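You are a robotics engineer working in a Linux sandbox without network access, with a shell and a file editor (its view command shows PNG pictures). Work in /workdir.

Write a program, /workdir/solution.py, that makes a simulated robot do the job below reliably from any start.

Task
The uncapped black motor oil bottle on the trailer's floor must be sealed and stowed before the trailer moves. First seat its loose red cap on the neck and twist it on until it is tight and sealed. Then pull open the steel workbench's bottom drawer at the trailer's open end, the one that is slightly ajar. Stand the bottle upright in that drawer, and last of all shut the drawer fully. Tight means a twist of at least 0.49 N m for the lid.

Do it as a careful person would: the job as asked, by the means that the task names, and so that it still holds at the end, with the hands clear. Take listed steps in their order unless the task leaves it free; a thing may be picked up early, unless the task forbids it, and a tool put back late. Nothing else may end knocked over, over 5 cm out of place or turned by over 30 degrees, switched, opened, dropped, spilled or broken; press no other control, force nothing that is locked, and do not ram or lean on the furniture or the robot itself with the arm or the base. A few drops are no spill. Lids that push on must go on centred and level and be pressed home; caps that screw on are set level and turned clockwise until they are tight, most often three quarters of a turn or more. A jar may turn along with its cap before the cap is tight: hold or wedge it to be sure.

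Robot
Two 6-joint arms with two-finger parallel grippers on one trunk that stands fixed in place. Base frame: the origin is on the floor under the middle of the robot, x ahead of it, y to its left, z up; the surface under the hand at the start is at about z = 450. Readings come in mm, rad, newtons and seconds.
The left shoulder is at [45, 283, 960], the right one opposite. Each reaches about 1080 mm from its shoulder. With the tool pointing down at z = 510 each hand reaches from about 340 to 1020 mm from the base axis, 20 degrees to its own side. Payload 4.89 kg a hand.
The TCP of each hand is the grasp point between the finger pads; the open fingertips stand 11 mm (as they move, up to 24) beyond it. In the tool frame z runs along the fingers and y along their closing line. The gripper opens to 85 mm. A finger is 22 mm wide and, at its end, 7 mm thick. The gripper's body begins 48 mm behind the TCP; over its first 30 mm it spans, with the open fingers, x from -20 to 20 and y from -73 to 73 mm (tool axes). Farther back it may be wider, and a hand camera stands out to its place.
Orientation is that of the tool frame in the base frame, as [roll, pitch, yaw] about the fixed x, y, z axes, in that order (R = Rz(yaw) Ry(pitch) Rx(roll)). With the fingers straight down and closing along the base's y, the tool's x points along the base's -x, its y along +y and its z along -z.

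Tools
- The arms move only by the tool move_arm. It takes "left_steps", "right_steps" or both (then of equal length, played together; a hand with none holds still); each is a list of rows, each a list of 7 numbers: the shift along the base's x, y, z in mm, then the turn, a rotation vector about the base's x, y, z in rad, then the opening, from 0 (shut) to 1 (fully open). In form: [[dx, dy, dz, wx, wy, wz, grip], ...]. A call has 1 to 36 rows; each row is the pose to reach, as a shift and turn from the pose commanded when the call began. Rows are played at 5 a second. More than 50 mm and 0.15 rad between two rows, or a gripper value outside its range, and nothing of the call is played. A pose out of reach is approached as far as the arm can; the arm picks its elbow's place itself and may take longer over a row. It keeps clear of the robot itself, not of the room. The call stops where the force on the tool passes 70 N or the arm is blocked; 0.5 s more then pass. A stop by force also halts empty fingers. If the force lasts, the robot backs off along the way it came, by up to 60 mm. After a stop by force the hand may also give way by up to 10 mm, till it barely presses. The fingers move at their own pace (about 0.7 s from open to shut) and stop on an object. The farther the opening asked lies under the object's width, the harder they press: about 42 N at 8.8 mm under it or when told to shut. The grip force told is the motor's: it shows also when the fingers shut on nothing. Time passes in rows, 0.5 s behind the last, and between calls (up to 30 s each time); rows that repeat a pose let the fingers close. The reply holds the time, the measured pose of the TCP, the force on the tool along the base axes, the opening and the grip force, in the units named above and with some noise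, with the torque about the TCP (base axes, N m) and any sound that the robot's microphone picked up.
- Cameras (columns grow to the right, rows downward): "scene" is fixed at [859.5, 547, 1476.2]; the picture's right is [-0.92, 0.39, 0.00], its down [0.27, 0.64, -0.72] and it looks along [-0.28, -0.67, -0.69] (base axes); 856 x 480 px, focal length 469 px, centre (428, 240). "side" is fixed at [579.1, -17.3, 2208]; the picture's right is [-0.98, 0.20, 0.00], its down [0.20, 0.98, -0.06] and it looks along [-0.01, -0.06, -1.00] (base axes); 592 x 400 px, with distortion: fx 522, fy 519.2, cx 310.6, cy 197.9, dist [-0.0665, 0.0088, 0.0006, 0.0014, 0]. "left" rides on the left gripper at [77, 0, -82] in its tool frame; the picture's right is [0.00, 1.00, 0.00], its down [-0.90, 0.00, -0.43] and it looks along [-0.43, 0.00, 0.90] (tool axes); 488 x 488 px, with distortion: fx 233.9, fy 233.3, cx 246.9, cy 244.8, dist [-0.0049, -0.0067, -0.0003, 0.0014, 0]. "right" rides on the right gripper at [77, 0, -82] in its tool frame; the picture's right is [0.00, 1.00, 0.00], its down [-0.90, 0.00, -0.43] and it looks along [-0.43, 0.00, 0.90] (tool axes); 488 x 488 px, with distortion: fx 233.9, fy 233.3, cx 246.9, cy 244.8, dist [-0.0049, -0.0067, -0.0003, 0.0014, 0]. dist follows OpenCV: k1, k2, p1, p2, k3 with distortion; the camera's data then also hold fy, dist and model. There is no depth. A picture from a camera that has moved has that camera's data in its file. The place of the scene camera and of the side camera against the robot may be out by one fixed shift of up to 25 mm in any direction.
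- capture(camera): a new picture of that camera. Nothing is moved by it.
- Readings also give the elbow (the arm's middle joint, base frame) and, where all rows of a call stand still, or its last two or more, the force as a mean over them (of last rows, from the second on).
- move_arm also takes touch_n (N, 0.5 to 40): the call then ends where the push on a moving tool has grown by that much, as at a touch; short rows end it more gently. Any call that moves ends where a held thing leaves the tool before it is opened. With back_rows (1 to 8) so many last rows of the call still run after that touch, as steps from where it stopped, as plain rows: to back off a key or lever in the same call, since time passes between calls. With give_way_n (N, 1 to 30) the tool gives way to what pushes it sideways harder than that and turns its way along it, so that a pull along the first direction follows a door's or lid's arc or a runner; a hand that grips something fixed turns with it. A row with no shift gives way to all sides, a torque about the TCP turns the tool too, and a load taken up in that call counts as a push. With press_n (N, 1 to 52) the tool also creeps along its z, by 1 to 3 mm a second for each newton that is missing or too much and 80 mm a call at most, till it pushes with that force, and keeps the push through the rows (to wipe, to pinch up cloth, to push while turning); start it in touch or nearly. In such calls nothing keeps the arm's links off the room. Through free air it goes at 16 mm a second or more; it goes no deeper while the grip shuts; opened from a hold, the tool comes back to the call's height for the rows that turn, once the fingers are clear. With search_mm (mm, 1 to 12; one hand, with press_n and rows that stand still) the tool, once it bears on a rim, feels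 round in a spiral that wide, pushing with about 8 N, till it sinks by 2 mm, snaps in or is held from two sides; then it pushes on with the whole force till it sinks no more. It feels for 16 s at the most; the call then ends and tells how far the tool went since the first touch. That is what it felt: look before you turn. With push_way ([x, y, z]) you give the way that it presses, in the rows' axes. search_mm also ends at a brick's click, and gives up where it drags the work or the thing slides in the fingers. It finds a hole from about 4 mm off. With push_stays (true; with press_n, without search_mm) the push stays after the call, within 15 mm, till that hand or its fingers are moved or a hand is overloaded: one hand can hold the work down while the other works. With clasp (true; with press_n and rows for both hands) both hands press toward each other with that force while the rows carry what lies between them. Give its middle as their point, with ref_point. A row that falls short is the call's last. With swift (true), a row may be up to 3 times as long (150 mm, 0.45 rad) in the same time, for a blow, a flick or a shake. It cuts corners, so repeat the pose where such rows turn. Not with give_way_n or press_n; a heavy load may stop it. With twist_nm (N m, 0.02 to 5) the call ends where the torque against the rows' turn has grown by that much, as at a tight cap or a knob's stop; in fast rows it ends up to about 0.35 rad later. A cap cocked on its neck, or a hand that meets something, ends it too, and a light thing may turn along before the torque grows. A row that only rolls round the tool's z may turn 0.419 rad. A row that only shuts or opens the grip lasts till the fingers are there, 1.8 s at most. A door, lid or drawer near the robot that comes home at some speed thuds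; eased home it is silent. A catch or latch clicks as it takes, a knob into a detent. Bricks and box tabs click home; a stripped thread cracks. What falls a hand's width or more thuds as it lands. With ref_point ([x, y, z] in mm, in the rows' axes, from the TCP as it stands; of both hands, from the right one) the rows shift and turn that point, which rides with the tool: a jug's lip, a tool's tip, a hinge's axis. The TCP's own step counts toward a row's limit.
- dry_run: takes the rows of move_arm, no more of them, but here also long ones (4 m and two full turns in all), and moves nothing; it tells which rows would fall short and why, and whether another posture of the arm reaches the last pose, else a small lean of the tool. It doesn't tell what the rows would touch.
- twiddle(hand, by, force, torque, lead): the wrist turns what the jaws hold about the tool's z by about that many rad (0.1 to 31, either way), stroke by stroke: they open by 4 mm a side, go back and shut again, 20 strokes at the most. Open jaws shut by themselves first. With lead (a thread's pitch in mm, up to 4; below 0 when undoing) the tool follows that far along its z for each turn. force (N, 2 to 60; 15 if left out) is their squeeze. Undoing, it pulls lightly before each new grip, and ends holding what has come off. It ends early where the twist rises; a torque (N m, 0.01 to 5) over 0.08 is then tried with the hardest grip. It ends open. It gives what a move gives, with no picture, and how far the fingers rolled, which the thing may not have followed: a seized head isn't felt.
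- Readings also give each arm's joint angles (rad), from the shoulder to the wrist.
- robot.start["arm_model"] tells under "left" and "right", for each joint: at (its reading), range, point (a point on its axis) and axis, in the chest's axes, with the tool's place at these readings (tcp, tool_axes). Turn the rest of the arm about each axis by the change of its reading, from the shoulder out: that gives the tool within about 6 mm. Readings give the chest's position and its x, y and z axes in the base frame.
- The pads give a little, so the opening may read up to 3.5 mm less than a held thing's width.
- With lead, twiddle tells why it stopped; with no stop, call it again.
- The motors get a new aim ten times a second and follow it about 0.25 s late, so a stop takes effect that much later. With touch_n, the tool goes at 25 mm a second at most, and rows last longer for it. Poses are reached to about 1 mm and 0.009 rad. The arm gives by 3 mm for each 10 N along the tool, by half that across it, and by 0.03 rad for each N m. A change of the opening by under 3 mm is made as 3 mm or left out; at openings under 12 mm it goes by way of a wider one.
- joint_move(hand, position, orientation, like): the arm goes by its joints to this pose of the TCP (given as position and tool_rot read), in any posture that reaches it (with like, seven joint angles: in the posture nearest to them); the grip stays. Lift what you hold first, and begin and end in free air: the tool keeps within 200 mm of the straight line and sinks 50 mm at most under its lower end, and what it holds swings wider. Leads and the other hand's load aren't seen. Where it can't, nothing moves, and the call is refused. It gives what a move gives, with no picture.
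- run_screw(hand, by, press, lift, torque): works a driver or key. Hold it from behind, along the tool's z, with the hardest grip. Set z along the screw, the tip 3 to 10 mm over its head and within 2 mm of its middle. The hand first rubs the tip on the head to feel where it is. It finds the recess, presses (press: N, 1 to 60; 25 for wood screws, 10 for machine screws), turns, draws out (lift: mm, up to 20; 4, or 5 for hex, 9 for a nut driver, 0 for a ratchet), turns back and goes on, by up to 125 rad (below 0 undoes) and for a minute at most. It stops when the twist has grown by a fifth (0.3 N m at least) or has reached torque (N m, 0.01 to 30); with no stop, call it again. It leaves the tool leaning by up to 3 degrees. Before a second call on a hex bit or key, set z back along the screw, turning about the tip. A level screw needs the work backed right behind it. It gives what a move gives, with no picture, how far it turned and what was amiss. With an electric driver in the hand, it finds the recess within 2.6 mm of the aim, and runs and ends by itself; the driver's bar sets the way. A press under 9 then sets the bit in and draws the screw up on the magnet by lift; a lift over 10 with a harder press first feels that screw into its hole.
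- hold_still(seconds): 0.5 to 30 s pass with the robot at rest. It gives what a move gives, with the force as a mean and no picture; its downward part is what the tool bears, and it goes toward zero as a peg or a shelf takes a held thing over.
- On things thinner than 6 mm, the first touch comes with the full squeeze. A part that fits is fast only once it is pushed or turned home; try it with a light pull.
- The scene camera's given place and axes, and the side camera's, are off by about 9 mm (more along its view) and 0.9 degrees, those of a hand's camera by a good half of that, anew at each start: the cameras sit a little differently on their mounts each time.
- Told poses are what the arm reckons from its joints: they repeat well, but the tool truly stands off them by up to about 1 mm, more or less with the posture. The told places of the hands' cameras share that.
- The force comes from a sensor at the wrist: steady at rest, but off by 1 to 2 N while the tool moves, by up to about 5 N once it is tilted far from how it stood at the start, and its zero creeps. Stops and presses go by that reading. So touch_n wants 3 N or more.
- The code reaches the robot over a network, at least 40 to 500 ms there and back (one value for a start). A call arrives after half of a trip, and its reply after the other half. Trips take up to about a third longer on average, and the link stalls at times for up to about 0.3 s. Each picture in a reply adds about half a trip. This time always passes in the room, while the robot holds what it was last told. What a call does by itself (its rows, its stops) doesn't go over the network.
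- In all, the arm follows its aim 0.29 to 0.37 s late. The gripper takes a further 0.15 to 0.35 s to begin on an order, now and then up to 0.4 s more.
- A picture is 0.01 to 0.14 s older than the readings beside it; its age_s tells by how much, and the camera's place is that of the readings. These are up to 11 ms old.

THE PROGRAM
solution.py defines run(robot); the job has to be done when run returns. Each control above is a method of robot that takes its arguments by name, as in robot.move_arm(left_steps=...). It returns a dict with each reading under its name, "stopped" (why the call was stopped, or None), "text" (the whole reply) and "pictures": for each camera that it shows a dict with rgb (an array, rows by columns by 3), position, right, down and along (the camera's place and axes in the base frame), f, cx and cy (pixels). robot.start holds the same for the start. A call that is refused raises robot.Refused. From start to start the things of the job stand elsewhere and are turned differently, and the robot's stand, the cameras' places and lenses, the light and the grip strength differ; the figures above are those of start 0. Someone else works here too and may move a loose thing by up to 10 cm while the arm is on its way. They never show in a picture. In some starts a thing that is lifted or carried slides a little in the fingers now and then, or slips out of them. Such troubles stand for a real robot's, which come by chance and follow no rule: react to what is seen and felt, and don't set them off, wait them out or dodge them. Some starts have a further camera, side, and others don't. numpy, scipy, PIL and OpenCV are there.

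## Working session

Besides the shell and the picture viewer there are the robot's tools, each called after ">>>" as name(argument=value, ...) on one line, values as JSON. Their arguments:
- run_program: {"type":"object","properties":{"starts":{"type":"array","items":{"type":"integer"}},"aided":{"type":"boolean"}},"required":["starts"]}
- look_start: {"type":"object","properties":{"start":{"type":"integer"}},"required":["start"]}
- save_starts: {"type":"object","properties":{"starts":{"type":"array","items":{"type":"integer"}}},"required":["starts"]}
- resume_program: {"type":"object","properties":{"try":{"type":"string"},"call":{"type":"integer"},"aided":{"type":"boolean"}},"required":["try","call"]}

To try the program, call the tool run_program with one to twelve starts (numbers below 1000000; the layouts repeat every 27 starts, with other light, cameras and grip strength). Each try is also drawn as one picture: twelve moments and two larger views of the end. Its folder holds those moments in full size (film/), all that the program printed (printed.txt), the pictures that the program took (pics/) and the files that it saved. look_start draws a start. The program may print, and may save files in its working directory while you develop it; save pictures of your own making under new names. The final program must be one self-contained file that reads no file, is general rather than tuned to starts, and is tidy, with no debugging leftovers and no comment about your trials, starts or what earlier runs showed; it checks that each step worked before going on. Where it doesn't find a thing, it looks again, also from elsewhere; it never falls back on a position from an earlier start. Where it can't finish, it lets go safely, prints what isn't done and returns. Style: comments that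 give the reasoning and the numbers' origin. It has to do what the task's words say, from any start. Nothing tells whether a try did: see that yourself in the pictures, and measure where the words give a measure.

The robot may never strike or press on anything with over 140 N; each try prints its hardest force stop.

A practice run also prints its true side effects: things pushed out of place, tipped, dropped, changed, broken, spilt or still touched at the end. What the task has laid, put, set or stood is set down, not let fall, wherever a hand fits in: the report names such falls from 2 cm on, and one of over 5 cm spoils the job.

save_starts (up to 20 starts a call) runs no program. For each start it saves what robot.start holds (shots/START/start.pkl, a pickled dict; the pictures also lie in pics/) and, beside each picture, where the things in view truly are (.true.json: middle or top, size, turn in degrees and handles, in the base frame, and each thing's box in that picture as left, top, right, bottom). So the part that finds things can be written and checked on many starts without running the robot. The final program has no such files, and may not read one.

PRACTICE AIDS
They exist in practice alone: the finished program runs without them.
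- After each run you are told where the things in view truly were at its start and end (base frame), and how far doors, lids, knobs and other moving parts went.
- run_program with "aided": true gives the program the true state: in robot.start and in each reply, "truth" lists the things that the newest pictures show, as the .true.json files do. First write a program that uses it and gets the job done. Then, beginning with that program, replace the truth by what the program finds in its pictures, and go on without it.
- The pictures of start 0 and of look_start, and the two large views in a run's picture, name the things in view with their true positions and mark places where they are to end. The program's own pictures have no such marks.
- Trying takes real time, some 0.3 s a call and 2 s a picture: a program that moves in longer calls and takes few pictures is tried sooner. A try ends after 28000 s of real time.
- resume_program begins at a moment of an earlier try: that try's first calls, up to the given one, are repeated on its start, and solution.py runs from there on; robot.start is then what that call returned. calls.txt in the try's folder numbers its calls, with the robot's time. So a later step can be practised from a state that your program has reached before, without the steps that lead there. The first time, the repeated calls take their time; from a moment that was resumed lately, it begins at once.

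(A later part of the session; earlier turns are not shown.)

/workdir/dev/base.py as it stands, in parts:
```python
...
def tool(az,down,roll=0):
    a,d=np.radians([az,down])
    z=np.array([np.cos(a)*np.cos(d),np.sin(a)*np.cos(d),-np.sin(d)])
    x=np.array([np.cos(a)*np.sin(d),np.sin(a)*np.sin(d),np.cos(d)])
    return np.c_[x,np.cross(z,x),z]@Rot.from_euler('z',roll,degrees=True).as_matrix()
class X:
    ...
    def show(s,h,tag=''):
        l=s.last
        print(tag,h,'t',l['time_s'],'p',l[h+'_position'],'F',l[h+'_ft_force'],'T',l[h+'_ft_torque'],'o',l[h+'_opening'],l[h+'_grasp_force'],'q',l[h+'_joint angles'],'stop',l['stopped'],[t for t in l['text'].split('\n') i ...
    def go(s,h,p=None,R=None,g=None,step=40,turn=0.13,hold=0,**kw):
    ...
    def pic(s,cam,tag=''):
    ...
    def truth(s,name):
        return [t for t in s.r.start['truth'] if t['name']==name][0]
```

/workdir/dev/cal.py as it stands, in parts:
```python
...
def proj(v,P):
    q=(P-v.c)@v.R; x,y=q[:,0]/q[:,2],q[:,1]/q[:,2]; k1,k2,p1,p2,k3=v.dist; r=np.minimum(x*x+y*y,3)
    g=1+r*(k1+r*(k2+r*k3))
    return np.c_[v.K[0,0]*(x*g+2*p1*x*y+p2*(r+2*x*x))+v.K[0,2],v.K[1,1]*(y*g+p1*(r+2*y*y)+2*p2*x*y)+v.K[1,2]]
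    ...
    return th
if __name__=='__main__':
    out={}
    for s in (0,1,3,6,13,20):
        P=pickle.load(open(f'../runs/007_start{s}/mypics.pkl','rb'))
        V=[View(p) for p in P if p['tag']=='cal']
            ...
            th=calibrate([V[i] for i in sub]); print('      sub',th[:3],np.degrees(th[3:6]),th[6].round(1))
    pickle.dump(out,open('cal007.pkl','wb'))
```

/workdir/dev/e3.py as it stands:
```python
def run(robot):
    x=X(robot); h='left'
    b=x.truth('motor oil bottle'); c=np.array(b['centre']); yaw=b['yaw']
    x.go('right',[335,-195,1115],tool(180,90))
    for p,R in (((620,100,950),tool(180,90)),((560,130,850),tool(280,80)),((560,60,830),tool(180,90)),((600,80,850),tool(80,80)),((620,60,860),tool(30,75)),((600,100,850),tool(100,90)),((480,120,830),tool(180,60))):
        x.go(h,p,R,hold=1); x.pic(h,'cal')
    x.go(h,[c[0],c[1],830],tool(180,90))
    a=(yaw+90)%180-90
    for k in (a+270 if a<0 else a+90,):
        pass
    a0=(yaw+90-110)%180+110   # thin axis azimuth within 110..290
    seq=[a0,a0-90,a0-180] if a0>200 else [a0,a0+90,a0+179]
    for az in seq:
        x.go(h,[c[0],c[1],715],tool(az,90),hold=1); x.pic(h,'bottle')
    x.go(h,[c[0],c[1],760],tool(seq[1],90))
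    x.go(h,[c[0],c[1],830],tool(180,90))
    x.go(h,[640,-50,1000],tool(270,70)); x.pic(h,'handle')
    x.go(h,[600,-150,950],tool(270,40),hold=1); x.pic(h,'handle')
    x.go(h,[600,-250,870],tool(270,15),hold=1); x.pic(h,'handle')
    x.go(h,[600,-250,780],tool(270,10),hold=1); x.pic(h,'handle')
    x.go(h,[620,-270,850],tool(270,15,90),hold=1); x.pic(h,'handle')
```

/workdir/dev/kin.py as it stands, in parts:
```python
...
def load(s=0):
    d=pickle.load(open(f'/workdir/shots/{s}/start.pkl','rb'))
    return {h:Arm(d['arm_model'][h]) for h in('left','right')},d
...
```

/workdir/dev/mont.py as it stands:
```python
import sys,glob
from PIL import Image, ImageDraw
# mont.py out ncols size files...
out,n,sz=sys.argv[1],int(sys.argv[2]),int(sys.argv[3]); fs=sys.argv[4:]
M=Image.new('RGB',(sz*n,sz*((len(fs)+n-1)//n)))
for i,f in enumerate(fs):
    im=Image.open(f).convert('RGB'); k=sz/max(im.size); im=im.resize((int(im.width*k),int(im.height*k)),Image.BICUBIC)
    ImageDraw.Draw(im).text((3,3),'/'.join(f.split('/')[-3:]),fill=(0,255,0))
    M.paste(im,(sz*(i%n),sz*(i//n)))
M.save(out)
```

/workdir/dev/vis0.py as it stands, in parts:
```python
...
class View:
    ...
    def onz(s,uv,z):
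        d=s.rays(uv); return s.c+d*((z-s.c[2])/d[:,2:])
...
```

View /tmp/m.png

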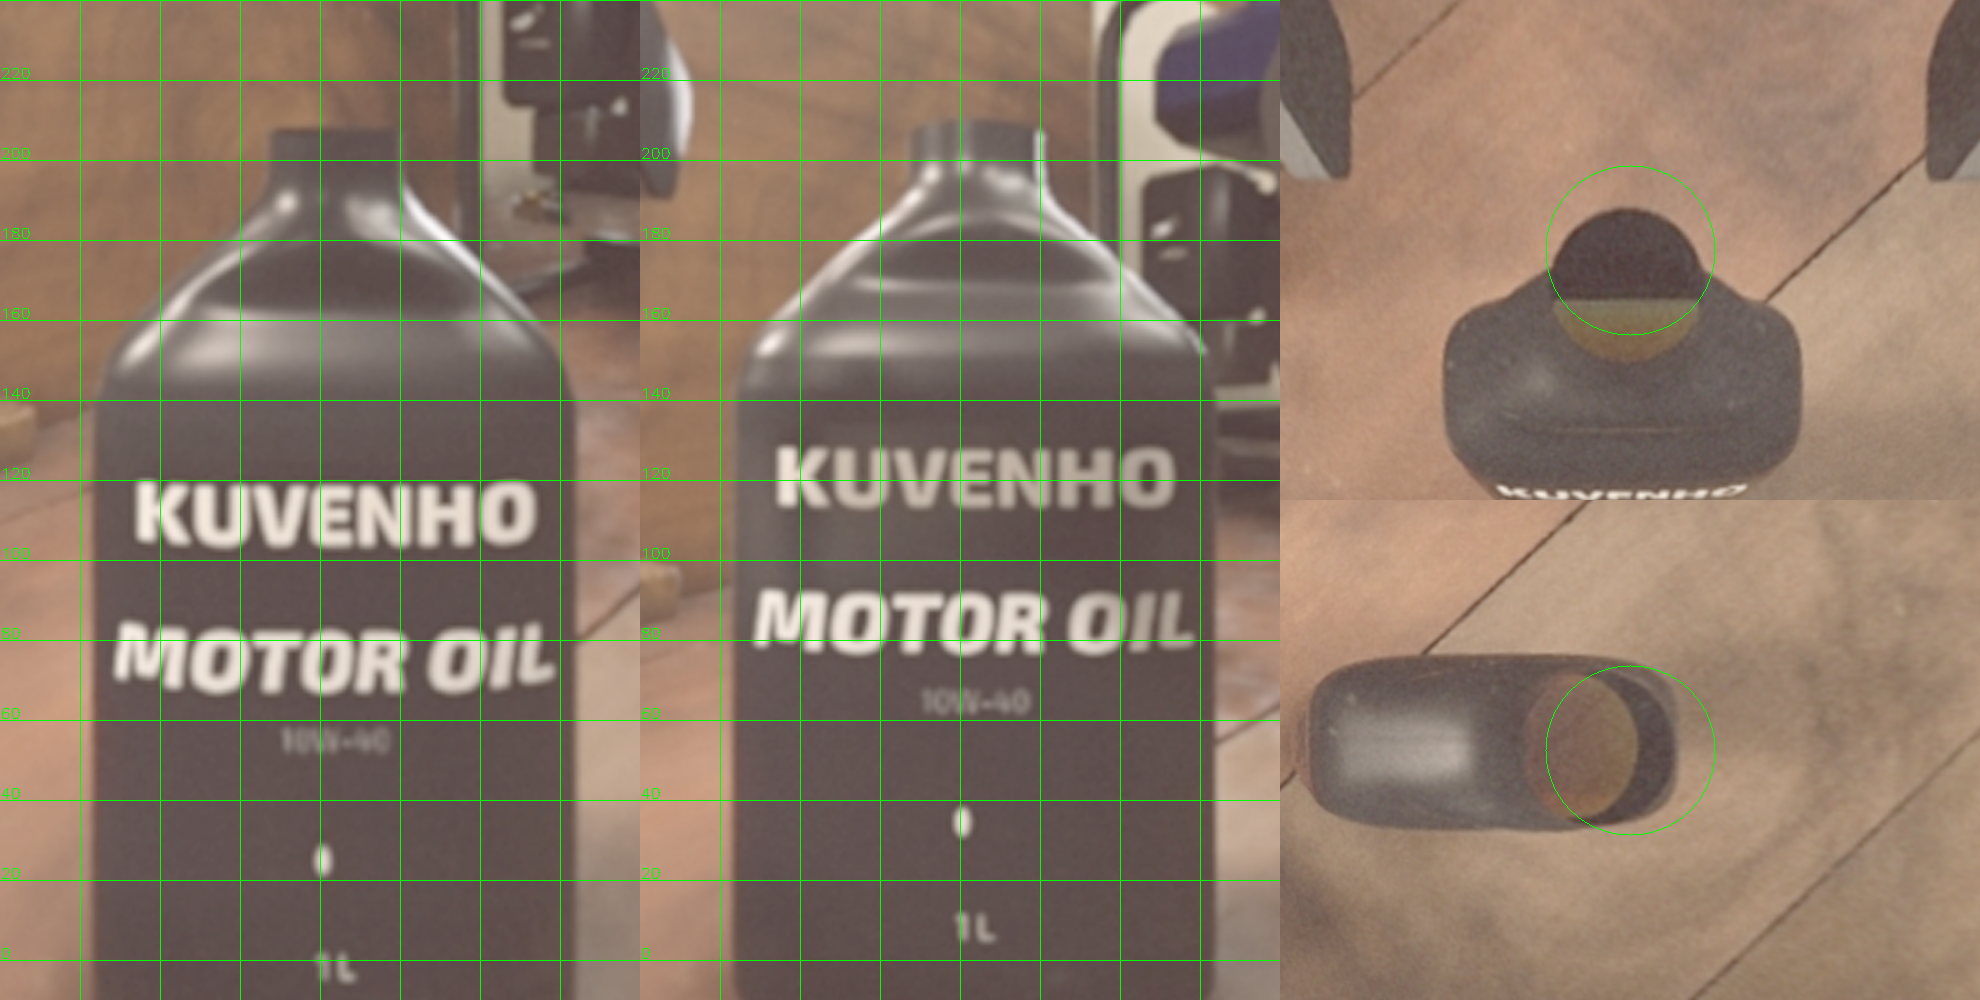

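```bash
cd /workdir/dev && cat > t4.py <<'E'
from cal import *
rows=[]
for s,i in ((1,2),(1,7),(13,1),(20,2),(6,8)):
    P=pickle.load(open(f'../runs/007_start{s}/mypics.pkl','rb'))
    im=cv2.GaussianBlur(P[i]['rgb'].astype(np.float32),(0,0),1.2)[:340,50:430]
    R,G,B=im.transpose(2,0,1)
    f=lambda a,lo,hi:np.repeat(np.clip((a-lo)/(hi-lo)*255,0,255)[...,None],3,2)
    rows.append(np.vstack([im*1.5,f(R-B,-5,50),f(R+G-2*B,-10,70),f(np.log(R),3.3,5)]).clip(0,255).astype(np.uint8))
cv2.imwrite('/tmp/m.png',np.hstack(rows)[...,::-1])
E
python3 t4.py
```

```text
(no output)
```

View /tmp/m.png

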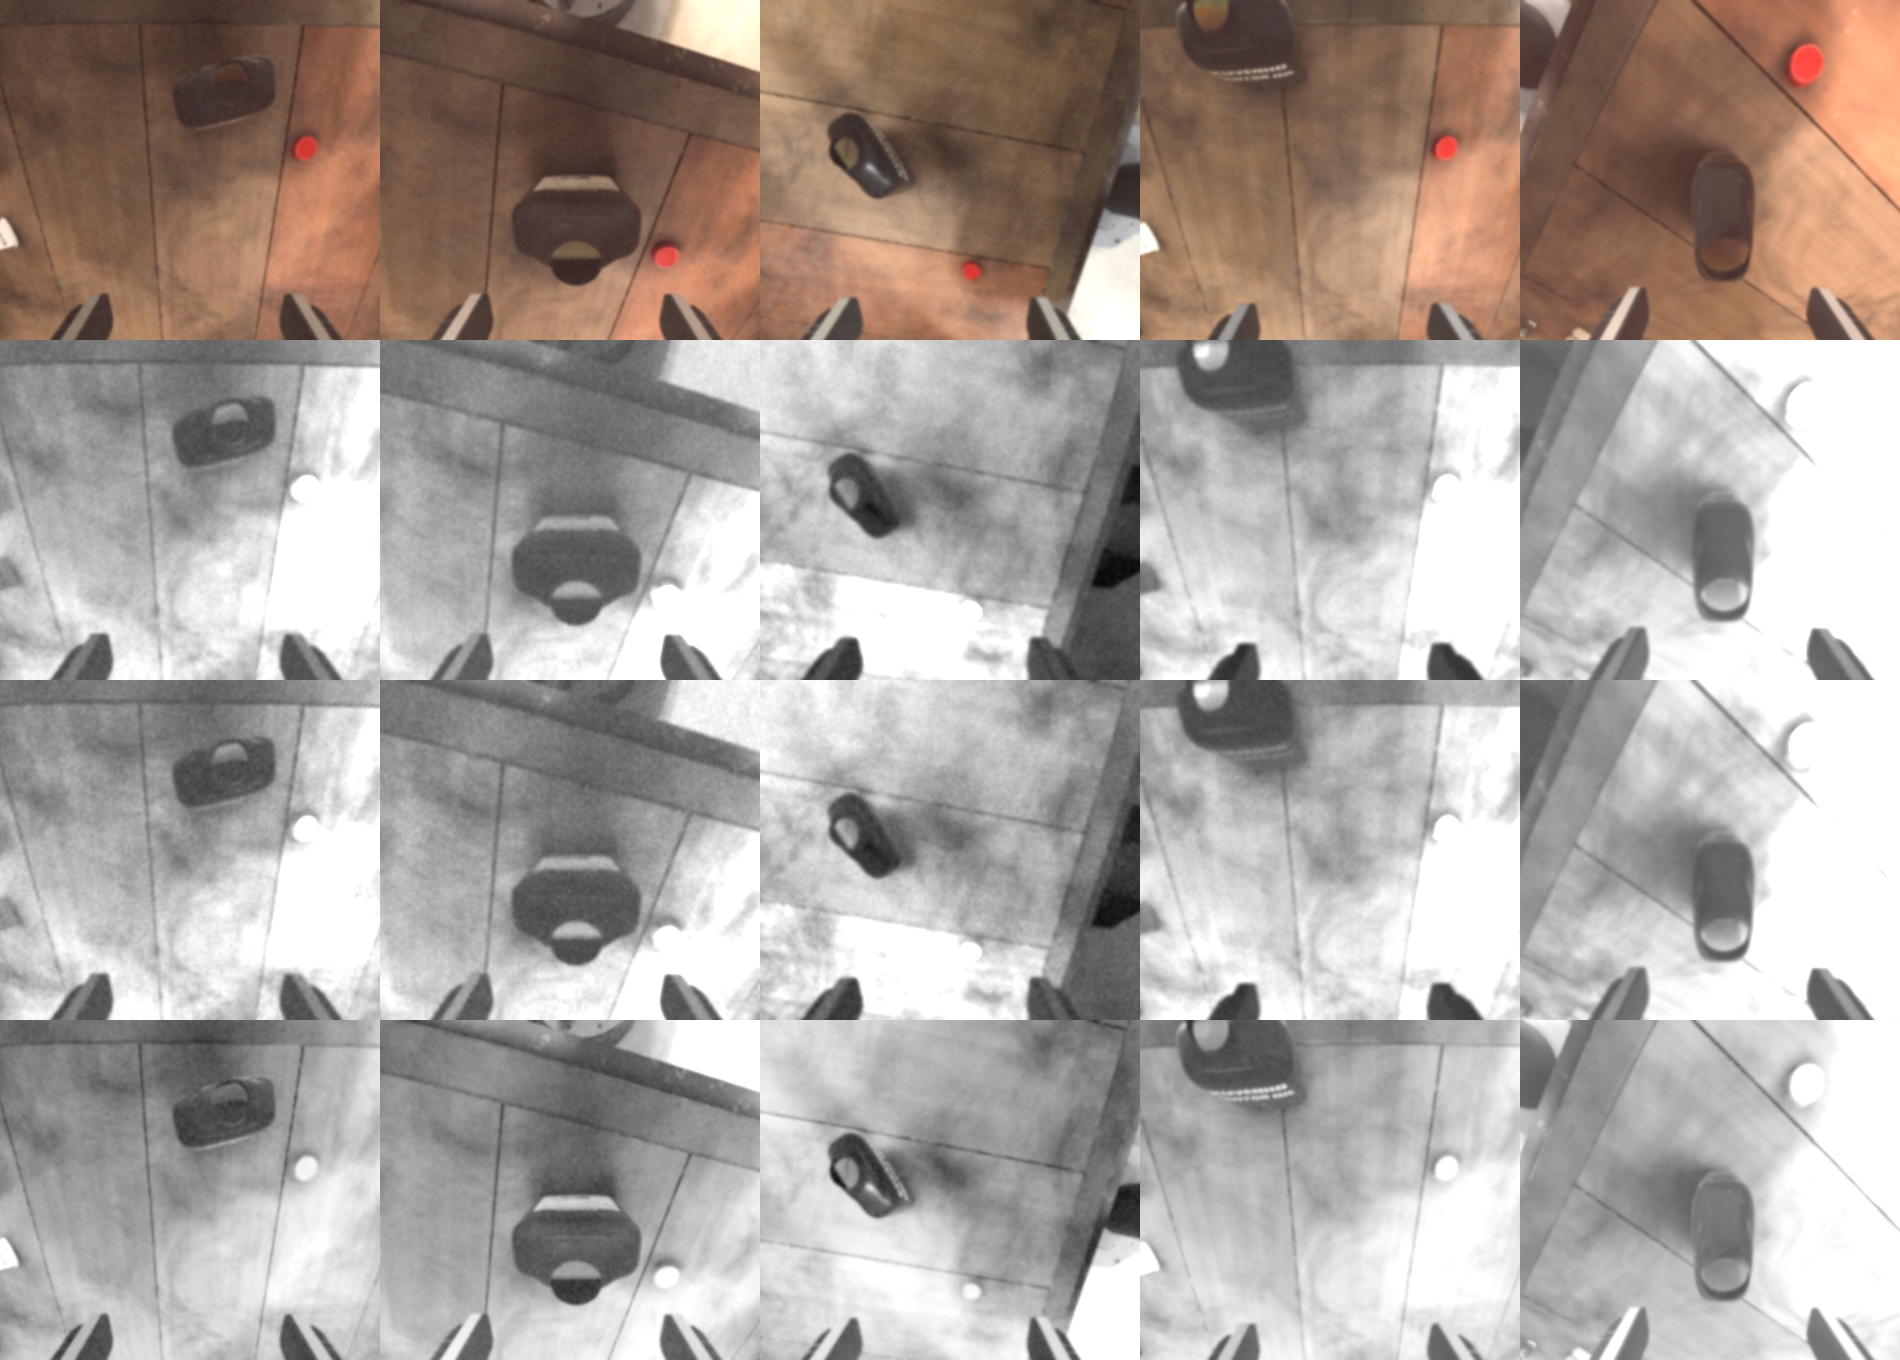

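```bash
cd /workdir/dev && cat > fit0.py <<'E'
from cal import *
from scipy.ndimage import map_coordinates, gaussian_filter1d
def ring(a,b,z,n=2,k=48):
    t=np.arange(k)*2*np.pi/k; c,s=np.cos(t),np.sin(t)
    r=(abs(c)**n+abs(s)**n)**(-1/n)
    return np.c_[a*r*c,b*r*s,np.full(k,z)]
def bottle(s):
    a,b,n,z1,a2,b2,z2,a3,b3,z3,r,top,zn=s
    return [np.vstack([ring(a-3,b-3,0,n),ring(a,b,5,n),ring(a,b,z1,n),ring(a2,b2,z2,n),ring(a3,b3,z3,2.3)]),np.vstack([ring(r,r,zn),ring(r,r,top)])]
def cap(s): return [np.vstack([ring(s[0],s[0],0),ring(s[0],s[0],s[1]-1.5),ring(s[0]-1.5,s[0]-1.5,s[1])])]
def place(P,q): return P@Rot.from_euler('z',q[2]).as_matrix().T+[q[0],q[1],450]
def free(v,X):
    p,R=v.p['left_pose']; c=(v.c-p)@R; d=(X-v.c)@R; ok=np.ones(len(X),bool)
    for x in (14,0,-14):
        k=(x-c[0])/np.minimum(d[:,0],-1e-6); y,z=c[1]+k*d[:,1],c[2]+k*d[:,2]
        ok&=~(((z<16)&(abs(y)>38))|(z<-25))
    return ok
def outline(v,parts):
    hulls=[];UV=[]
    for P in parts:
        uv=proj(v,P); UV.append(uv); hulls.append(cv2.convexHull(uv.astype(np.float32),returnPoints=False).ravel())
    out=[];off=0
    for k,(P,uv,h) in enumerate(zip(parts,UV,hulls)):
        i,j=h,np.roll(h,-1); e=uv[j]-uv[i]; L=np.hypot(*e.T); cum=np.r_[0,np.cumsum(L)]
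        s=np.arange(0,cum[-1],2.5); m=np.searchsorted(cum,s,'right')-1; f=(s-cum[m])/L[m]
        X=P[i[m]]*(1-f[:,None])+P[j[m]]*f[:,None]; n=np.c_[e[m,1],-e[m,0]]/L[m,None]; u=proj(v,X)
        ok=free(v,X)&(u>8).all(1)&(u<480).all(1)
        for l in range(len(parts)):
            if l!=k:
                poly=UV[l][hulls[l]].astype(np.float32); ok&=np.array([cv2.pointPolygonTest(poly,(float(a),float(b)),True)<-1 for a,b in u])
        out.append((off+i[m][ok],off+j[m][ok],f[ok],u[ok],n[ok])); off+=len(P)
    return [np.concatenate(x) for x in zip(*out)]
def edges(F,u,n,reach):
    t=np.arange(-reach-3,reach+3.01,.5); S=u[:,None]+t[None,:,None]*n[:,None]
    g=gaussian_filter1d(map_coordinates(F,[S[...,1],S[...,0]],order=1,mode='nearest'),1.5,axis=1,order=1)*2
    k=g[:,6:-6].argmax(1)+6; r=np.arange(len(u)); a,b,c=g[r,k-1],g[r,k],g[r,k+1]
    return t[k]+.25*np.clip((a-c)/np.minimum(a-2*b+c,-1e-9),-2,2),b
def feats(v):
    im=cv2.GaussianBlur(v.rgb.astype(np.float32),(0,0),.8); R,G,B=im.transpose(2,0,1)
    w=R-B; v.warm=w/np.median(w[:270]); v.red=-(R+B-2*G)/(R+G+B+20)
if __name__=='__main__':
    C=pickle.load(open('cal007.pkl','rb')); D=[]
    for s in C:
        P=pickle.load(open(f'../runs/007_start{s}/mypics.pkl','rb'))
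        b=[t for p in P for t in p['truth'] if t['name']=='motor oil bottle'][0]
        V=[View(p,C[s][:6]) for p in P if p['tag'] in('cal','bottle')]
        for v in V: feats(v)
        r=cv2.GaussianBlur(V[2].red,(0,0),3); uv=cv2.minMaxLoc(r[:270])[2]; c=V[2].onz([uv],468)[0]
        D.append((s,V,np.array([*b['centre'][:2],np.radians(b['yaw'])]),np.array([c[0],c[1],0])))
    for name,model,s0,feat,ix in (('bottle',bottle,[58.5,29,4,145,52,28,158,20,19,190,17,210,185],'warm',2),('cap',cap,[20,22],'red',3)):
        ns=len(s0); th=np.r_[s0,np.concatenate([d[ix] for d in D])]
        for reach in (5,3,3,2,2,2):
            obs=[]
            for k,d in enumerate(D):
                parts=[place(P,th[ns+3*k:ns+3*k+3]) for P in model(th[:ns])]
                for v in d[1]:
                    i,j,f,u,n=outline(v,parts)
                    if len(i)<5: continue
                    t,w=edges(getattr(v,feat),u,n,reach); obs.append((k,v,i,j,f[:,None],u+t[:,None]*n,n,np.clip(w/(.1 if ix==2 else .05),0,1)))
            def res(t):
                M=np.vstack(model(t[:ns])); W=[place(M,t[ns+3*k:ns+3*k+3]) for k in range(len(D))]
                return np.r_[np.concatenate([w*((proj(v,W[k][i]*(1-f)+W[k][j]*f)-e)*n).sum(1) for k,v,i,j,f,e,n,w in obs]),(t[:ns]-s0)*.3]
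            s=least_squares(res,th,loss='cauchy',f_scale=.5,max_nfev=8); th=s.x
            print(name,th[:ns],np.median(abs(s.fun)).round(2))
        for k,d in enumerate(D): print(d[0],th[ns+3*k:ns+3*k+3],(th[ns+3*k:ns+3*k+3]-d[ix])*[1,1,57.3])
        if ix==2: TH=th
    ims=[]
    for k,d in enumerate(D[:5]):
        row=[]
        for v in (d[1][1],d[1][7],d[1][8]):
            parts=[place(P,TH[13+3*k:16+3*k]) for P in bottle(TH[:13])]
            u=outline(v,parts)[3]; c=(u.min(0)+u.max(0))/2
            M=np.array([[2.5,0,190-2.5*c[0]],[0,2.5,190-2.5*c[1]]]); im=cv2.warpAffine((255*(v.rgb/255.)**.7).astype(np.uint8),M,(380,380),flags=cv2.INTER_CUBIC)
            for p in (u*2.5+M[:,2]).round().astype(int): cv2.circle(im,tuple(map(int,p)),1,(0,255,0),-1)
            row.append(im)
        ims.append(np.vstack(row))
    cv2.imwrite('/tmp/m.png',np.hstack(ims)[...,::-1])
E
time python3 fit0.py
```

```text
bottle [ 58.15  28.87   3.84 147.79  55.98  27.29 155.19  22.56  19.87 194.1   16.68 211.68 185.  ] 0.43
bottle [ 58.02  28.53   4.03 147.01  55.72  26.68 155.77  35.94  23.06 180.74  16.35 212.21 185.  ] 0.39
bottle [ 58.04  28.54   4.05 146.46  55.81  26.76 155.63  27.35  21.69 187.32  16.61 211.77 185.  ] 0.38
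bottle [ 58.04  28.52   4.05 146.31  55.86  26.76 155.5   26.07  21.38 188.7   16.58 211.79 185.  ] 0.34
bottle [ 58.03  28.53   4.05 146.24  55.91  26.76 155.41  27.22  21.53 187.97  16.52 211.9  185.  ] 0.34
bottle [ 58.02  28.53   4.05 146.18  55.94  26.79 155.34  26.01  21.34 188.85  16.53 211.89 185.  ] 0.34
0 [630.38 197.94  -0.74] [-0.62 -0.06  0.38]
1 [438.34  89.77   1.8 ] [ 0.34 -0.23  0.21]
3 [707.21 228.93  -3.14] [-0.79 -0.07 -0.11]
6 [517.82  68.58  -0.9 ] [-0.18 -0.42  0.48]
13 [697.41  56.64  -0.87] [-0.59 -0.36  0.44]
20 [380.91 -45.49   1.64] [-0.09  0.51  0.15]
cap [19.   21.03] 0.35
cap [19.15 21.09] 0.31
cap [19.22 21.09] 0.3
cap [19.18 21.09] 0.31
cap [19.14 21.12] 0.32
cap [19.17 21.12] 0.31
0 [499.07 249.55  -0.04] [ 2.4  -5.02 -2.48]
1 [500.09 249.76   0.31] [-0.54 -3.82 17.92]
3 [499.42 249.63  -0.06] [ 4.66 -3.35 -3.32]
6 [500.16 249.2    0.36] [ 1.62 -2.53 20.48]
13 [498.89 250.15  -0.48] [  2.41  -4.39 -27.71]
20 [498.74 250.5   -0.08] [ 0.13 -3.26 -4.4 ]
real	0m8.157s
user	0m14.099s
sys	0m0.232s
```

View /tmp/m.png

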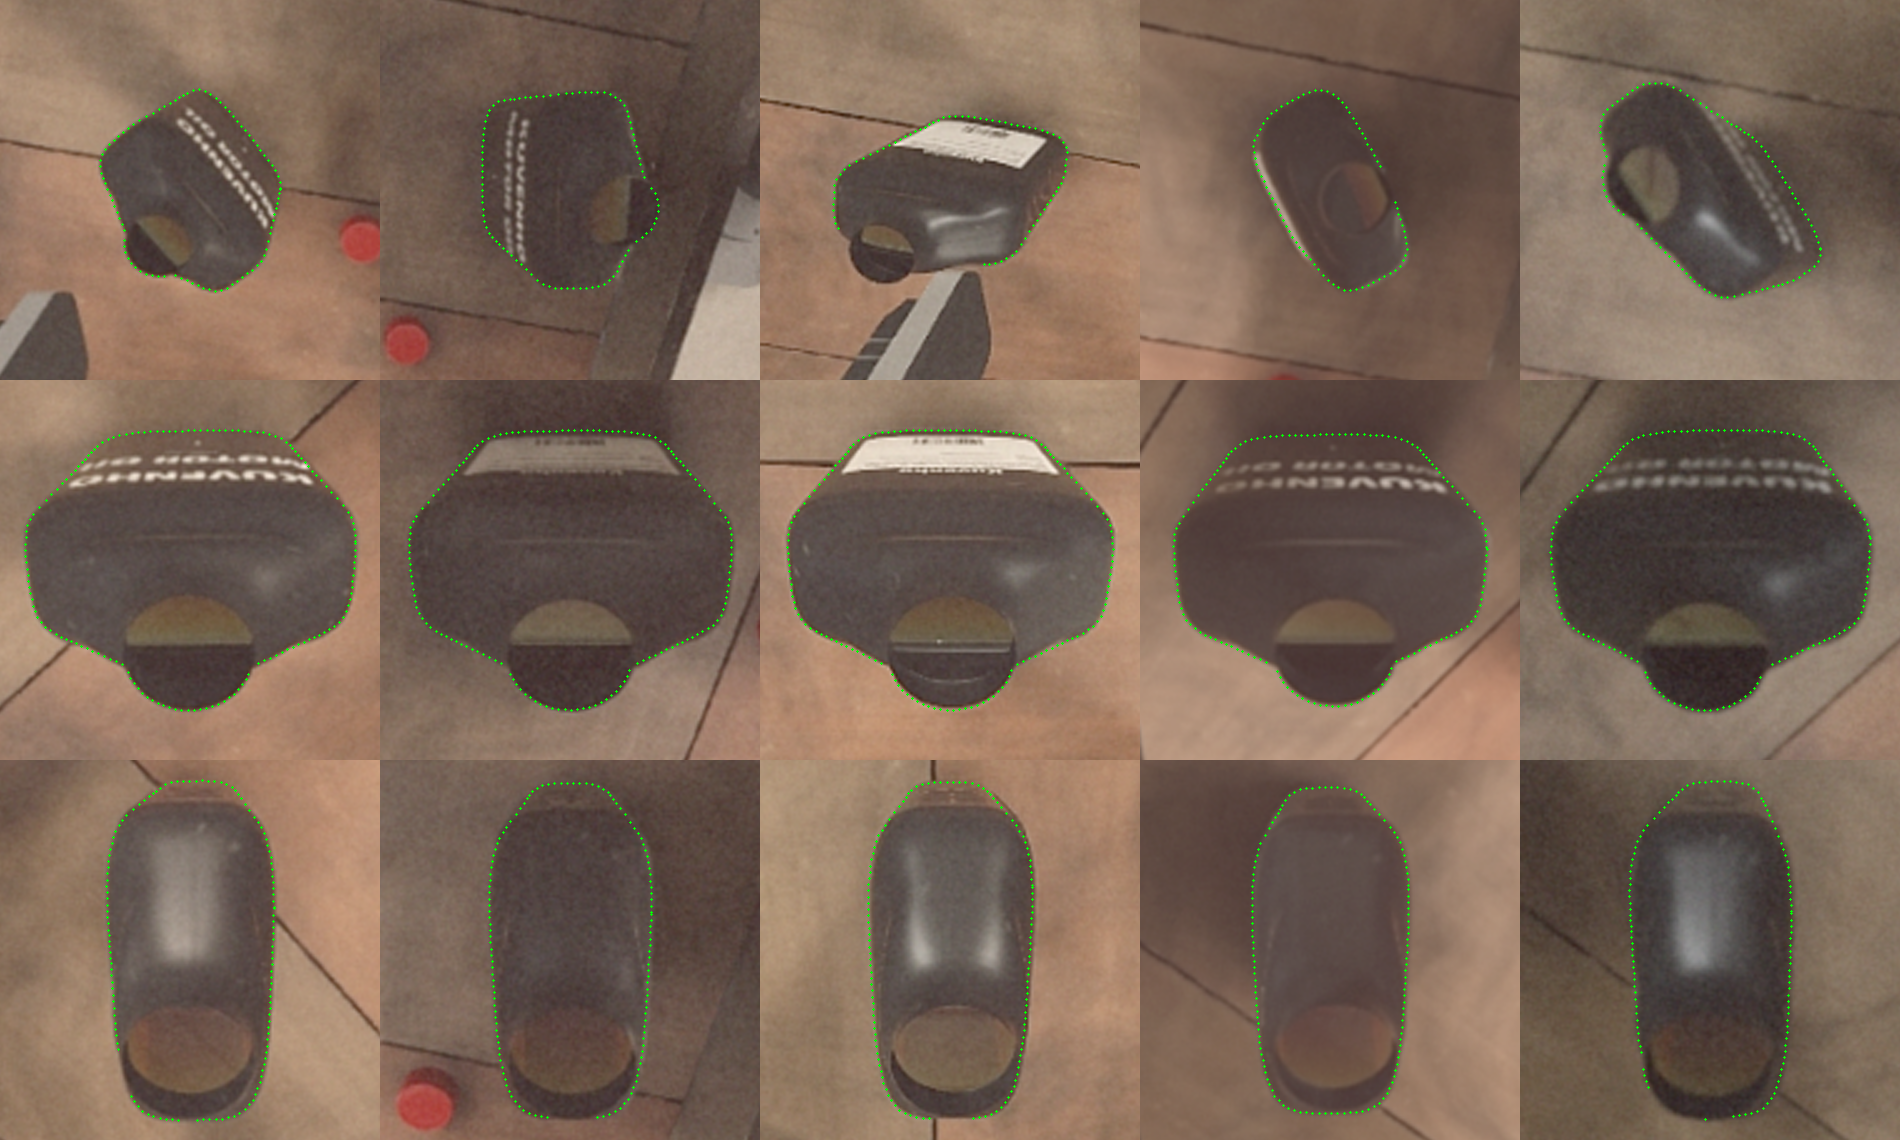

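```bash
cd /workdir/dev && cat > e4.py <<'E'
def run(robot):
    x=X(robot); h='left'
    b=x.truth('motor oil bottle'); c=np.array(b['centre']); yaw=b['yaw']
    x.go('right',[335,-195,1115],tool(180,90))
    az=yaw%180+90 if yaw%180<90 else yaw%180
    az=(yaw-135)%180+135
    x.go(h,[c[0],c[1],800],tool(az,90),g=0.3)
    x.go(h,[c[0],c[1],705],hold=1)
    x.go(h,[c[0],c[1],675],touch_n=3,step=2); x.show(h,'rim')
    x.go(h,[c[0],c[1],705],g=0.7,hold=2)
    x.go(h,[c[0],c[1],672],touch_n=4,step=5)
    x.go(h,g=0,hold=3); x.show(h,'neck'); x.pic(h)
    x.go(h,[c[0],c[1],680],step=2); x.last=robot.hold_still(seconds=0.5); x.show(h,'lifted')
    x.go(h,[580,60,680],tool(225,90),step=8,turn=0.06); x.show(h,'moved'); x.pic(h)
    x.go(h,[580,60,671],step=1.5); x.show(h,'down')
    x.go(h,g=0.8,hold=2); x.go(h,[580,60,760],g=1); x.pic(h)
    R=tool(45,28,180); e=np.array([1,1,0])/2**.5; g=np.array([580,60,545.])-30*e
    x.go('right',[400,-150,900],tool(180,90))
    x.go('right',g-100*e+[0,0,200],tool(45,60,180))
    x.go('right',g-80*e,R); x.pic('right')
    x.go('right',g,R,touch_n=5,step=5); x.show('right','around')
    x.go('right',g=0,hold=3); x.show('right','hold'); x.pic('right');x.pic('left');x.pic('scene')
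    x.go(h,[500,250,760],tool(225,90))
    x.go(h,[500,250,520],g=.7); x.pic(h)
    x.go(h,[500,250,479],touch_n=4,step=5)
    x.go(h,g=0,hold=3); x.show(h,'cap'); x.pic(h)
    x.go(h,[500,250,730],step=25)
    x.go(h,[580,60,720],tool(300,90),step=25); x.pic(h)
    x.go(h,[580,60,700],hold=2); x.show(h,'over');x.pic('right')
    x.go(h,[580,60,665],touch_n=5,step=1.5); x.show(h,'seated'); x.pic('right'); x.pic(h)
    print(x.last['text'])
E
cat base.py e4.py > ../solution.py
```

```text
(no output)
```

>>> run_program(starts=[5], aided=true)

```text
start 5: the program ran to its end; ended at 65 s after 39 calls; force stops 0; side effects: oil bottle is still touched; oil bottle/cap is still touched; picture: runs/008_start5/film.png
truly, at the start (base frame, mm): motor oil bottle middle [516.0, 45.0, 561.0], turned 61.0 degrees; steel workbench near bottom drawer middle [713.0, -532.0, 696.0], slid to 40.0 (shut 0.0, open 320.0); steel workbench near bottom drawer inside top [713.0, -595.0, 610.0], turned -180.0 degrees; tie-down strap middle [375.0, -479.0, 975.0]; bottle jack box middle [478.0, 628.0, 1105.0], turned -84.0 degrees
truly, at the end (base frame, mm): motor oil bottle middle [580.0, 60.0, 562.0], turned 45.0 degrees; steel workbench near bottom drawer middle [713.0, -532.0, 696.0], slid to 40.0 (shut 0.0, open 320.0); steel workbench near bottom drawer inside top [713.0, -595.0, 610.0], turned -180.0 degrees; lid middle [580.0, 60.0, 669.0], turned -15.0 degrees; grease sachet middle [480.0, -350.0, 454.0]; bag of rivets middle [679.0, -368.0, 455.0]
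truly, parts that move: steel workbench near bottom drawer slides from 0 (shut) to 320 (open) mm: 40 at the start, 40 to 40 on the way, 40 at the end
he tool got []
neck left t 14.1 p [516.4, 44.8, 672.5] F [-0.7, 0.1, 0.7] T [0.04, -0.02, 0.0] o 33.6 34.7 q [0.459, 0.775, 0.0, 1.895, 2.669, 1.571, 1.524] stop None []
lifted left t 17.4 p [516.2, 44.8, 677.0] F [0.3, -0.6, -8.7] T [0.09, 0.04, 0.0] o 33.2 35.1 q [0.459, 0.764, 0.0, 1.895, 2.66, 1.571, 1.524] stop None []
moved left t 20.1 p [580.0, 60.4, 682.3] F [-0.3, -0.3, -8.6] T [0.03, -0.05, 0.01] o 33.2 34.6 q [0.393, 0.805, 0.0, 1.77, 2.578, 1.573, 1.178] stop None []
down left t 22.9 p [580.2, 60.0, 673.3] F [1.1, 0.3, -3.3] T [0.14, -0.03, 0.02] o 33.2 34.9 q [0.394, 0.824, 0.0, 1.765, 2.592, 1.574, 1.178] stop None []
around right t 38.6 p [559.1, 38.5, 544.0] F [-0.1, 3.4, 0.4] T [-0.31, 0.06, -0.27] o 85.2 0.1 q [0.429, 1.567, 0.0, 1.649, 4.273, 1.255, -0.175] stop None []
hold right t 40.9 p [558.8, 38.4, 544.3] F [-0.3, 3.5, 0.6] T [-0.37, 0.06, -0.36] o 55.6 33.9 q [0.429, 1.567, 0.0, 1.651, 4.274, 1.255, -0.176] stop None []
cap left t 51.7 p [500.0, 250.0, 478.9] F [0.1, -0.4, 0.0] T [0.04, 0.01, 0.01] o 39.2 35.6 q [0.079, 1.208, 0.0, 2.047, 3.252, 1.567, 0.864] stop None []
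over left t 60.3 p [580.6, 60.1, 699.7] F [0.6, -0.1, -0.3] T [0.0, 0.08, 0.01] o 39.2 35.5 q [0.391, 0.771, 0.0, 1.765, 2.532, 1.569, 2.482] stop None []
seated left t 63.6 p [580.4, 60.2, 686.5] F [-0.2, -0.5, 0.1] T [0.08, -0.07, 0.0] o 39.2 34.9 q [0.391, 0.798, 0.0, 1.765, 2.56, 1.569, 2.48] stop stopped in row 11 (left hand): the force on the tool changed by as much as was asked; the commanded pose now lies on the row's line, as far along as the tool got []
time_s: 63.6
left_position: [580.4, 60.2, 686.5]
left_tool_rot: [3.14, 0.002, -1.053]
left_ft_force: [-0.2, -0.5, 0.1]
left_ft_torque: [0.08, -0.07, 0.0]
left_opening: 39.2
left_grasp_force: 34.9
left_joint angles: [0.391, 0.798, 0.0, 1.765, 2.56, 1.569, 2.48]
left_elbow: [339.1, 297.9, 1257.0]
right_position: [558.3, 38.5, 544.3]
right_tool_rot: [3.142, 1.084, -2.351]
right_ft_force: [-0.4, 3.9, 0.5]
right_ft_torque: [-0.33, 0.07, -0.25]
right_opening: 55.6
right_grasp_force: 33.2
right_joint angles: [0.429, 1.567, 0.0, 1.651, 4.274, 1.253, -0.176]
right_elbow: [444.0, -236.9, 962.0]
left joints allow a turn about the tool's z of: [5.411, -0.524]
chest position: [-0.1, -0.1, 960.0]
chest axes: [[1.0, 0.0, 0.0], [0.0, 1.0, 0.0], [0.0, 0.0, 1.0]]
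stopped in row 11 (left hand): the force on the tool changed by as much as was asked; the commanded pose now lies on the row's line, as far along as the tool got
```

```bash
cd /workdir/runs/008_start5; head -2 printed.txt | cut -c1-250; tail -8 calls.txt; cat log.txt | cut -c1-130 | sed -n 3,14p;  python3 /workdir/dev/mont.py /tmp/m.png 5 390 $(ls pics/*.png | grep -v 000_)
```

```text
rim left t 8.1 p [516.7, 44.9, 696.7] F [0.3, -0.6, 0.7] T [0.06, 0.02, 0.01] o 26.0 0.1 q [0.459, 0.723, 0.0, 1.899, 2.62, 1.571, 1.524] stop stopped in row 7 (left hand): the force on the tool changed by as much as was asked; the commanded pose now
neck left t 14.1 p [516.4, 44.8, 672.5] F [-0.7, 0.1, 0.7] T [0.04, -0.02, 0.0] o 33.6 34.7 q [0.459, 0.775, 0.0, 1.895, 2.669, 1.571, 1.524] stop None []
32 55.2 s move_arm
33 58.3 s move_arm
34 58.6 s capture
35 60.3 s move_arm
36 60.5 s capture
37 63.6 s move_arm
38 63.9 s capture
39 64.4 s capture
[5.9, [516.3, 45.5, 705.6], [-0.1, 0.1, 0.3], [0.01, -0.01, 0.01], 26.0, None][]
[8.1, [516.7, 44.9, 696.7], [0.3, -0.6, 0.7], [0.06, 0.02, 0.01], 26.0, "stopped in row 7 (left hand): the force on the tool chang
[9.5, [515.0, 45.0, 704.9], [0.5, -0.4, -0.8], [0.07, 0.08, 0.0], 60.0, None][]
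[11.8, [516.6, 44.7, 672.2], [0.1, -0.3, 0.0], [0.04, 0.0, 0.01], 60.0, None][]
[14.1, [516.4, 44.8, 672.5], [-0.7, 0.1, 0.7], [0.04, -0.02, 0.0], 33.6, None][]
[16.2, [516.1, 44.7, 676.8], [0.2, -0.2, -8.5], [0.04, 0.02, -0.01], 33.2, None][]
[20.1, [580.0, 60.4, 682.3], [-0.3, -0.3, -8.6], [0.03, -0.05, 0.01], 33.2, None][]
[22.9, [580.2, 60.0, 673.3], [1.1, 0.3, -3.3], [0.14, -0.03, 0.02], 33.2, None][]
[25.5, [580.1, 60.2, 673.2], [0.4, -0.7, -0.2], [0.09, 0.05, 0.01], 68.0, None][]
[27.1, [579.9, 60.0, 758.7], [-0.1, -0.8, -0.7], [0.09, -0.03, -0.01], 84.8, None][]
[29.5, [399.7, -149.6, 899.7], [0.1, 0.5, -0.4], [-0.06, 0.01, 0.0], 85.2, None][]
[32.1, [487.9, -32.6, 745.3], [-0.1, 1.8, 0.2], [-0.22, 0.01, -0.07], 85.2, None][]
```

View /tmp/m.png

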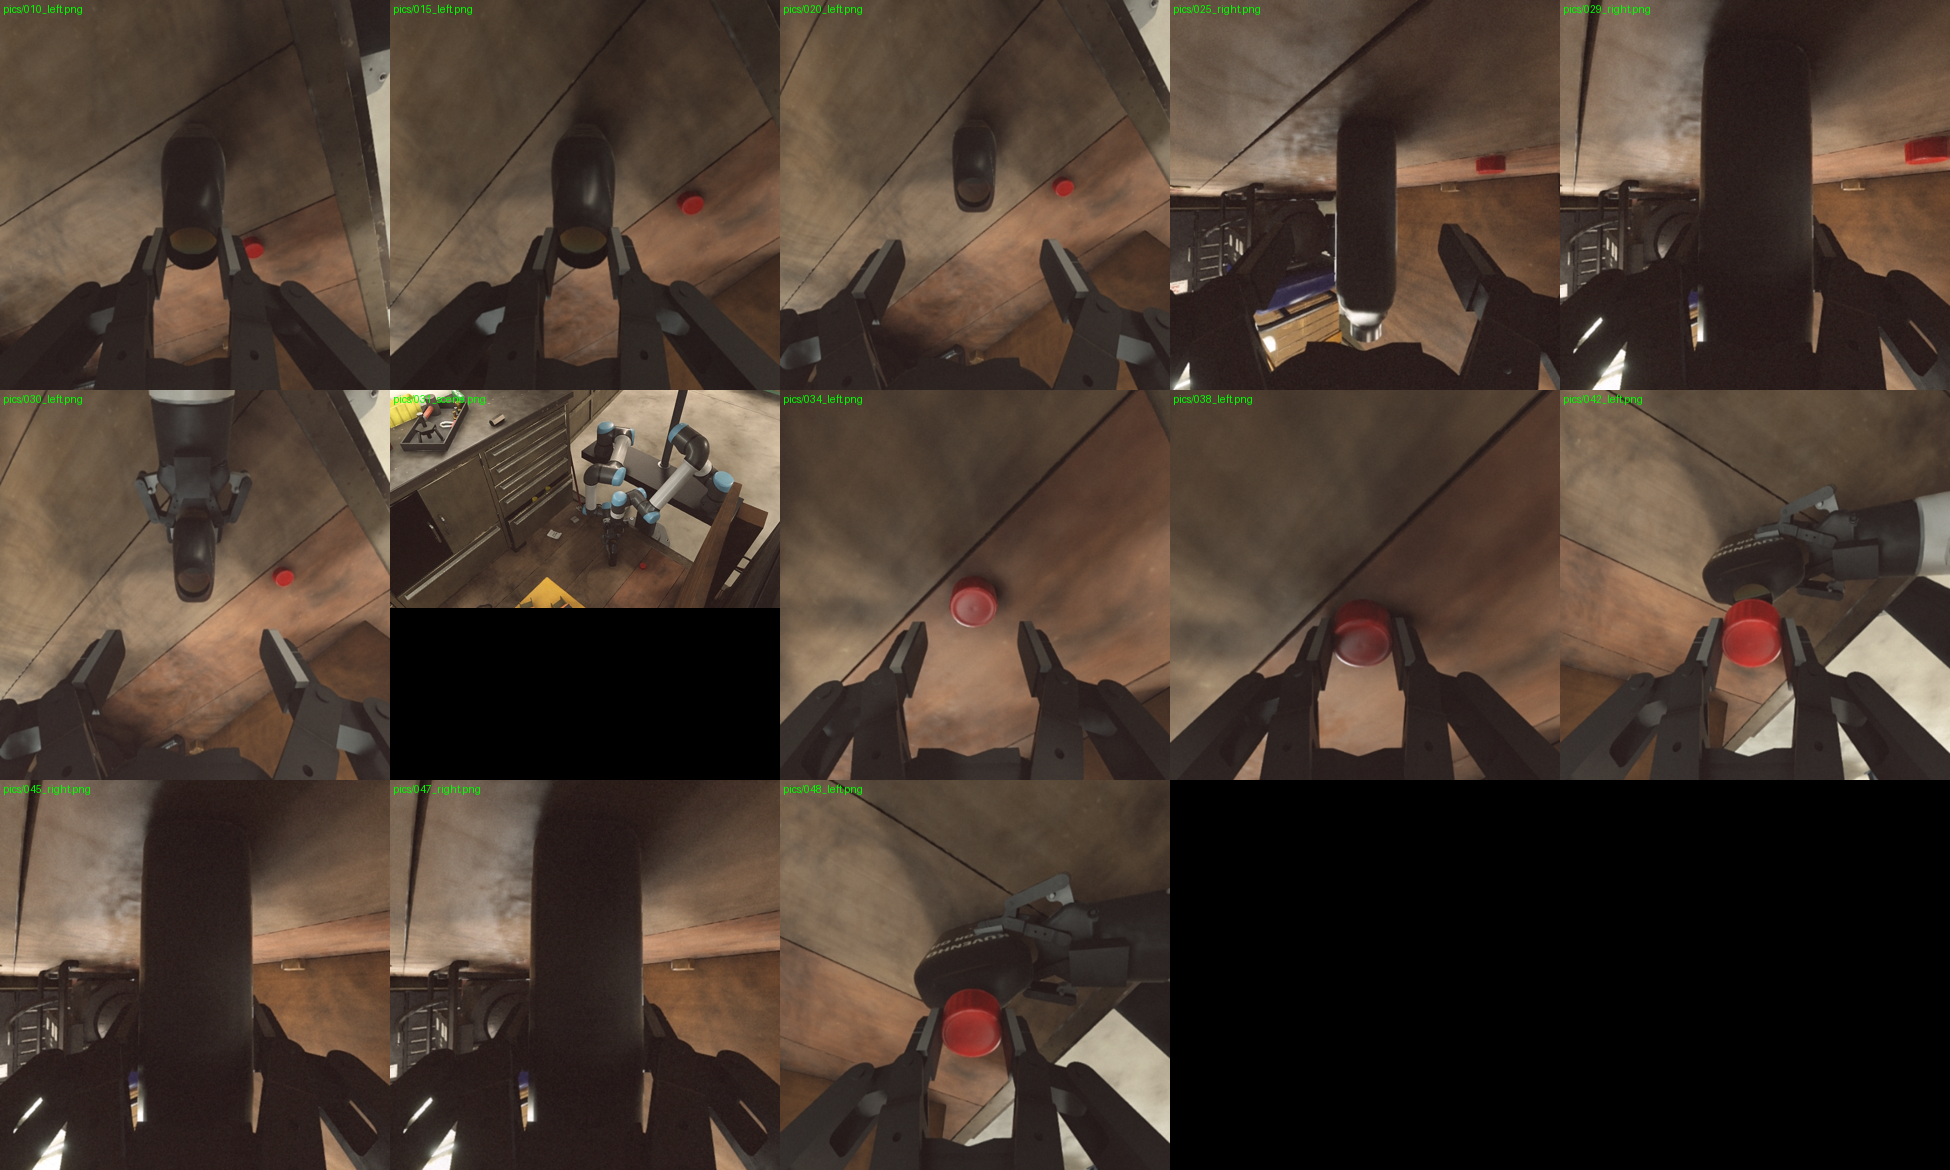

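```bash
cd /workdir/dev && cat > e5.py <<'E'
def run(robot):
    x=X(robot); h='left'
    x.last=robot.hold_still(seconds=0.5)
    def sh(tag):
        l=x.last; print(tag,l['left_position'],l['left_ft_force'],l['left_ft_torque'],l['left_joint angles'][-1],l['left_opening'],'R',l['right_ft_force'],l['right_ft_torque'],l['stopped'],[t for t in l['text'].split('\n')[20:] if 'chest' not in t])
    x.last=robot.move_arm(left_steps=[[0,0,0,0,0,0,0]]*4,press_n=8); sh('press')
    for i in range(13):
        x.last=robot.move_arm(left_steps=[[0,0,0,0,0,-0.1*(k+1),0] for k in range(4)],press_n=8,twist_nm=0.5); sh(i)
        if x.last['stopped']: break
    x.pic('left')
E
cat base.py e5.py > ../solution.py
```

```text
(no output)
```

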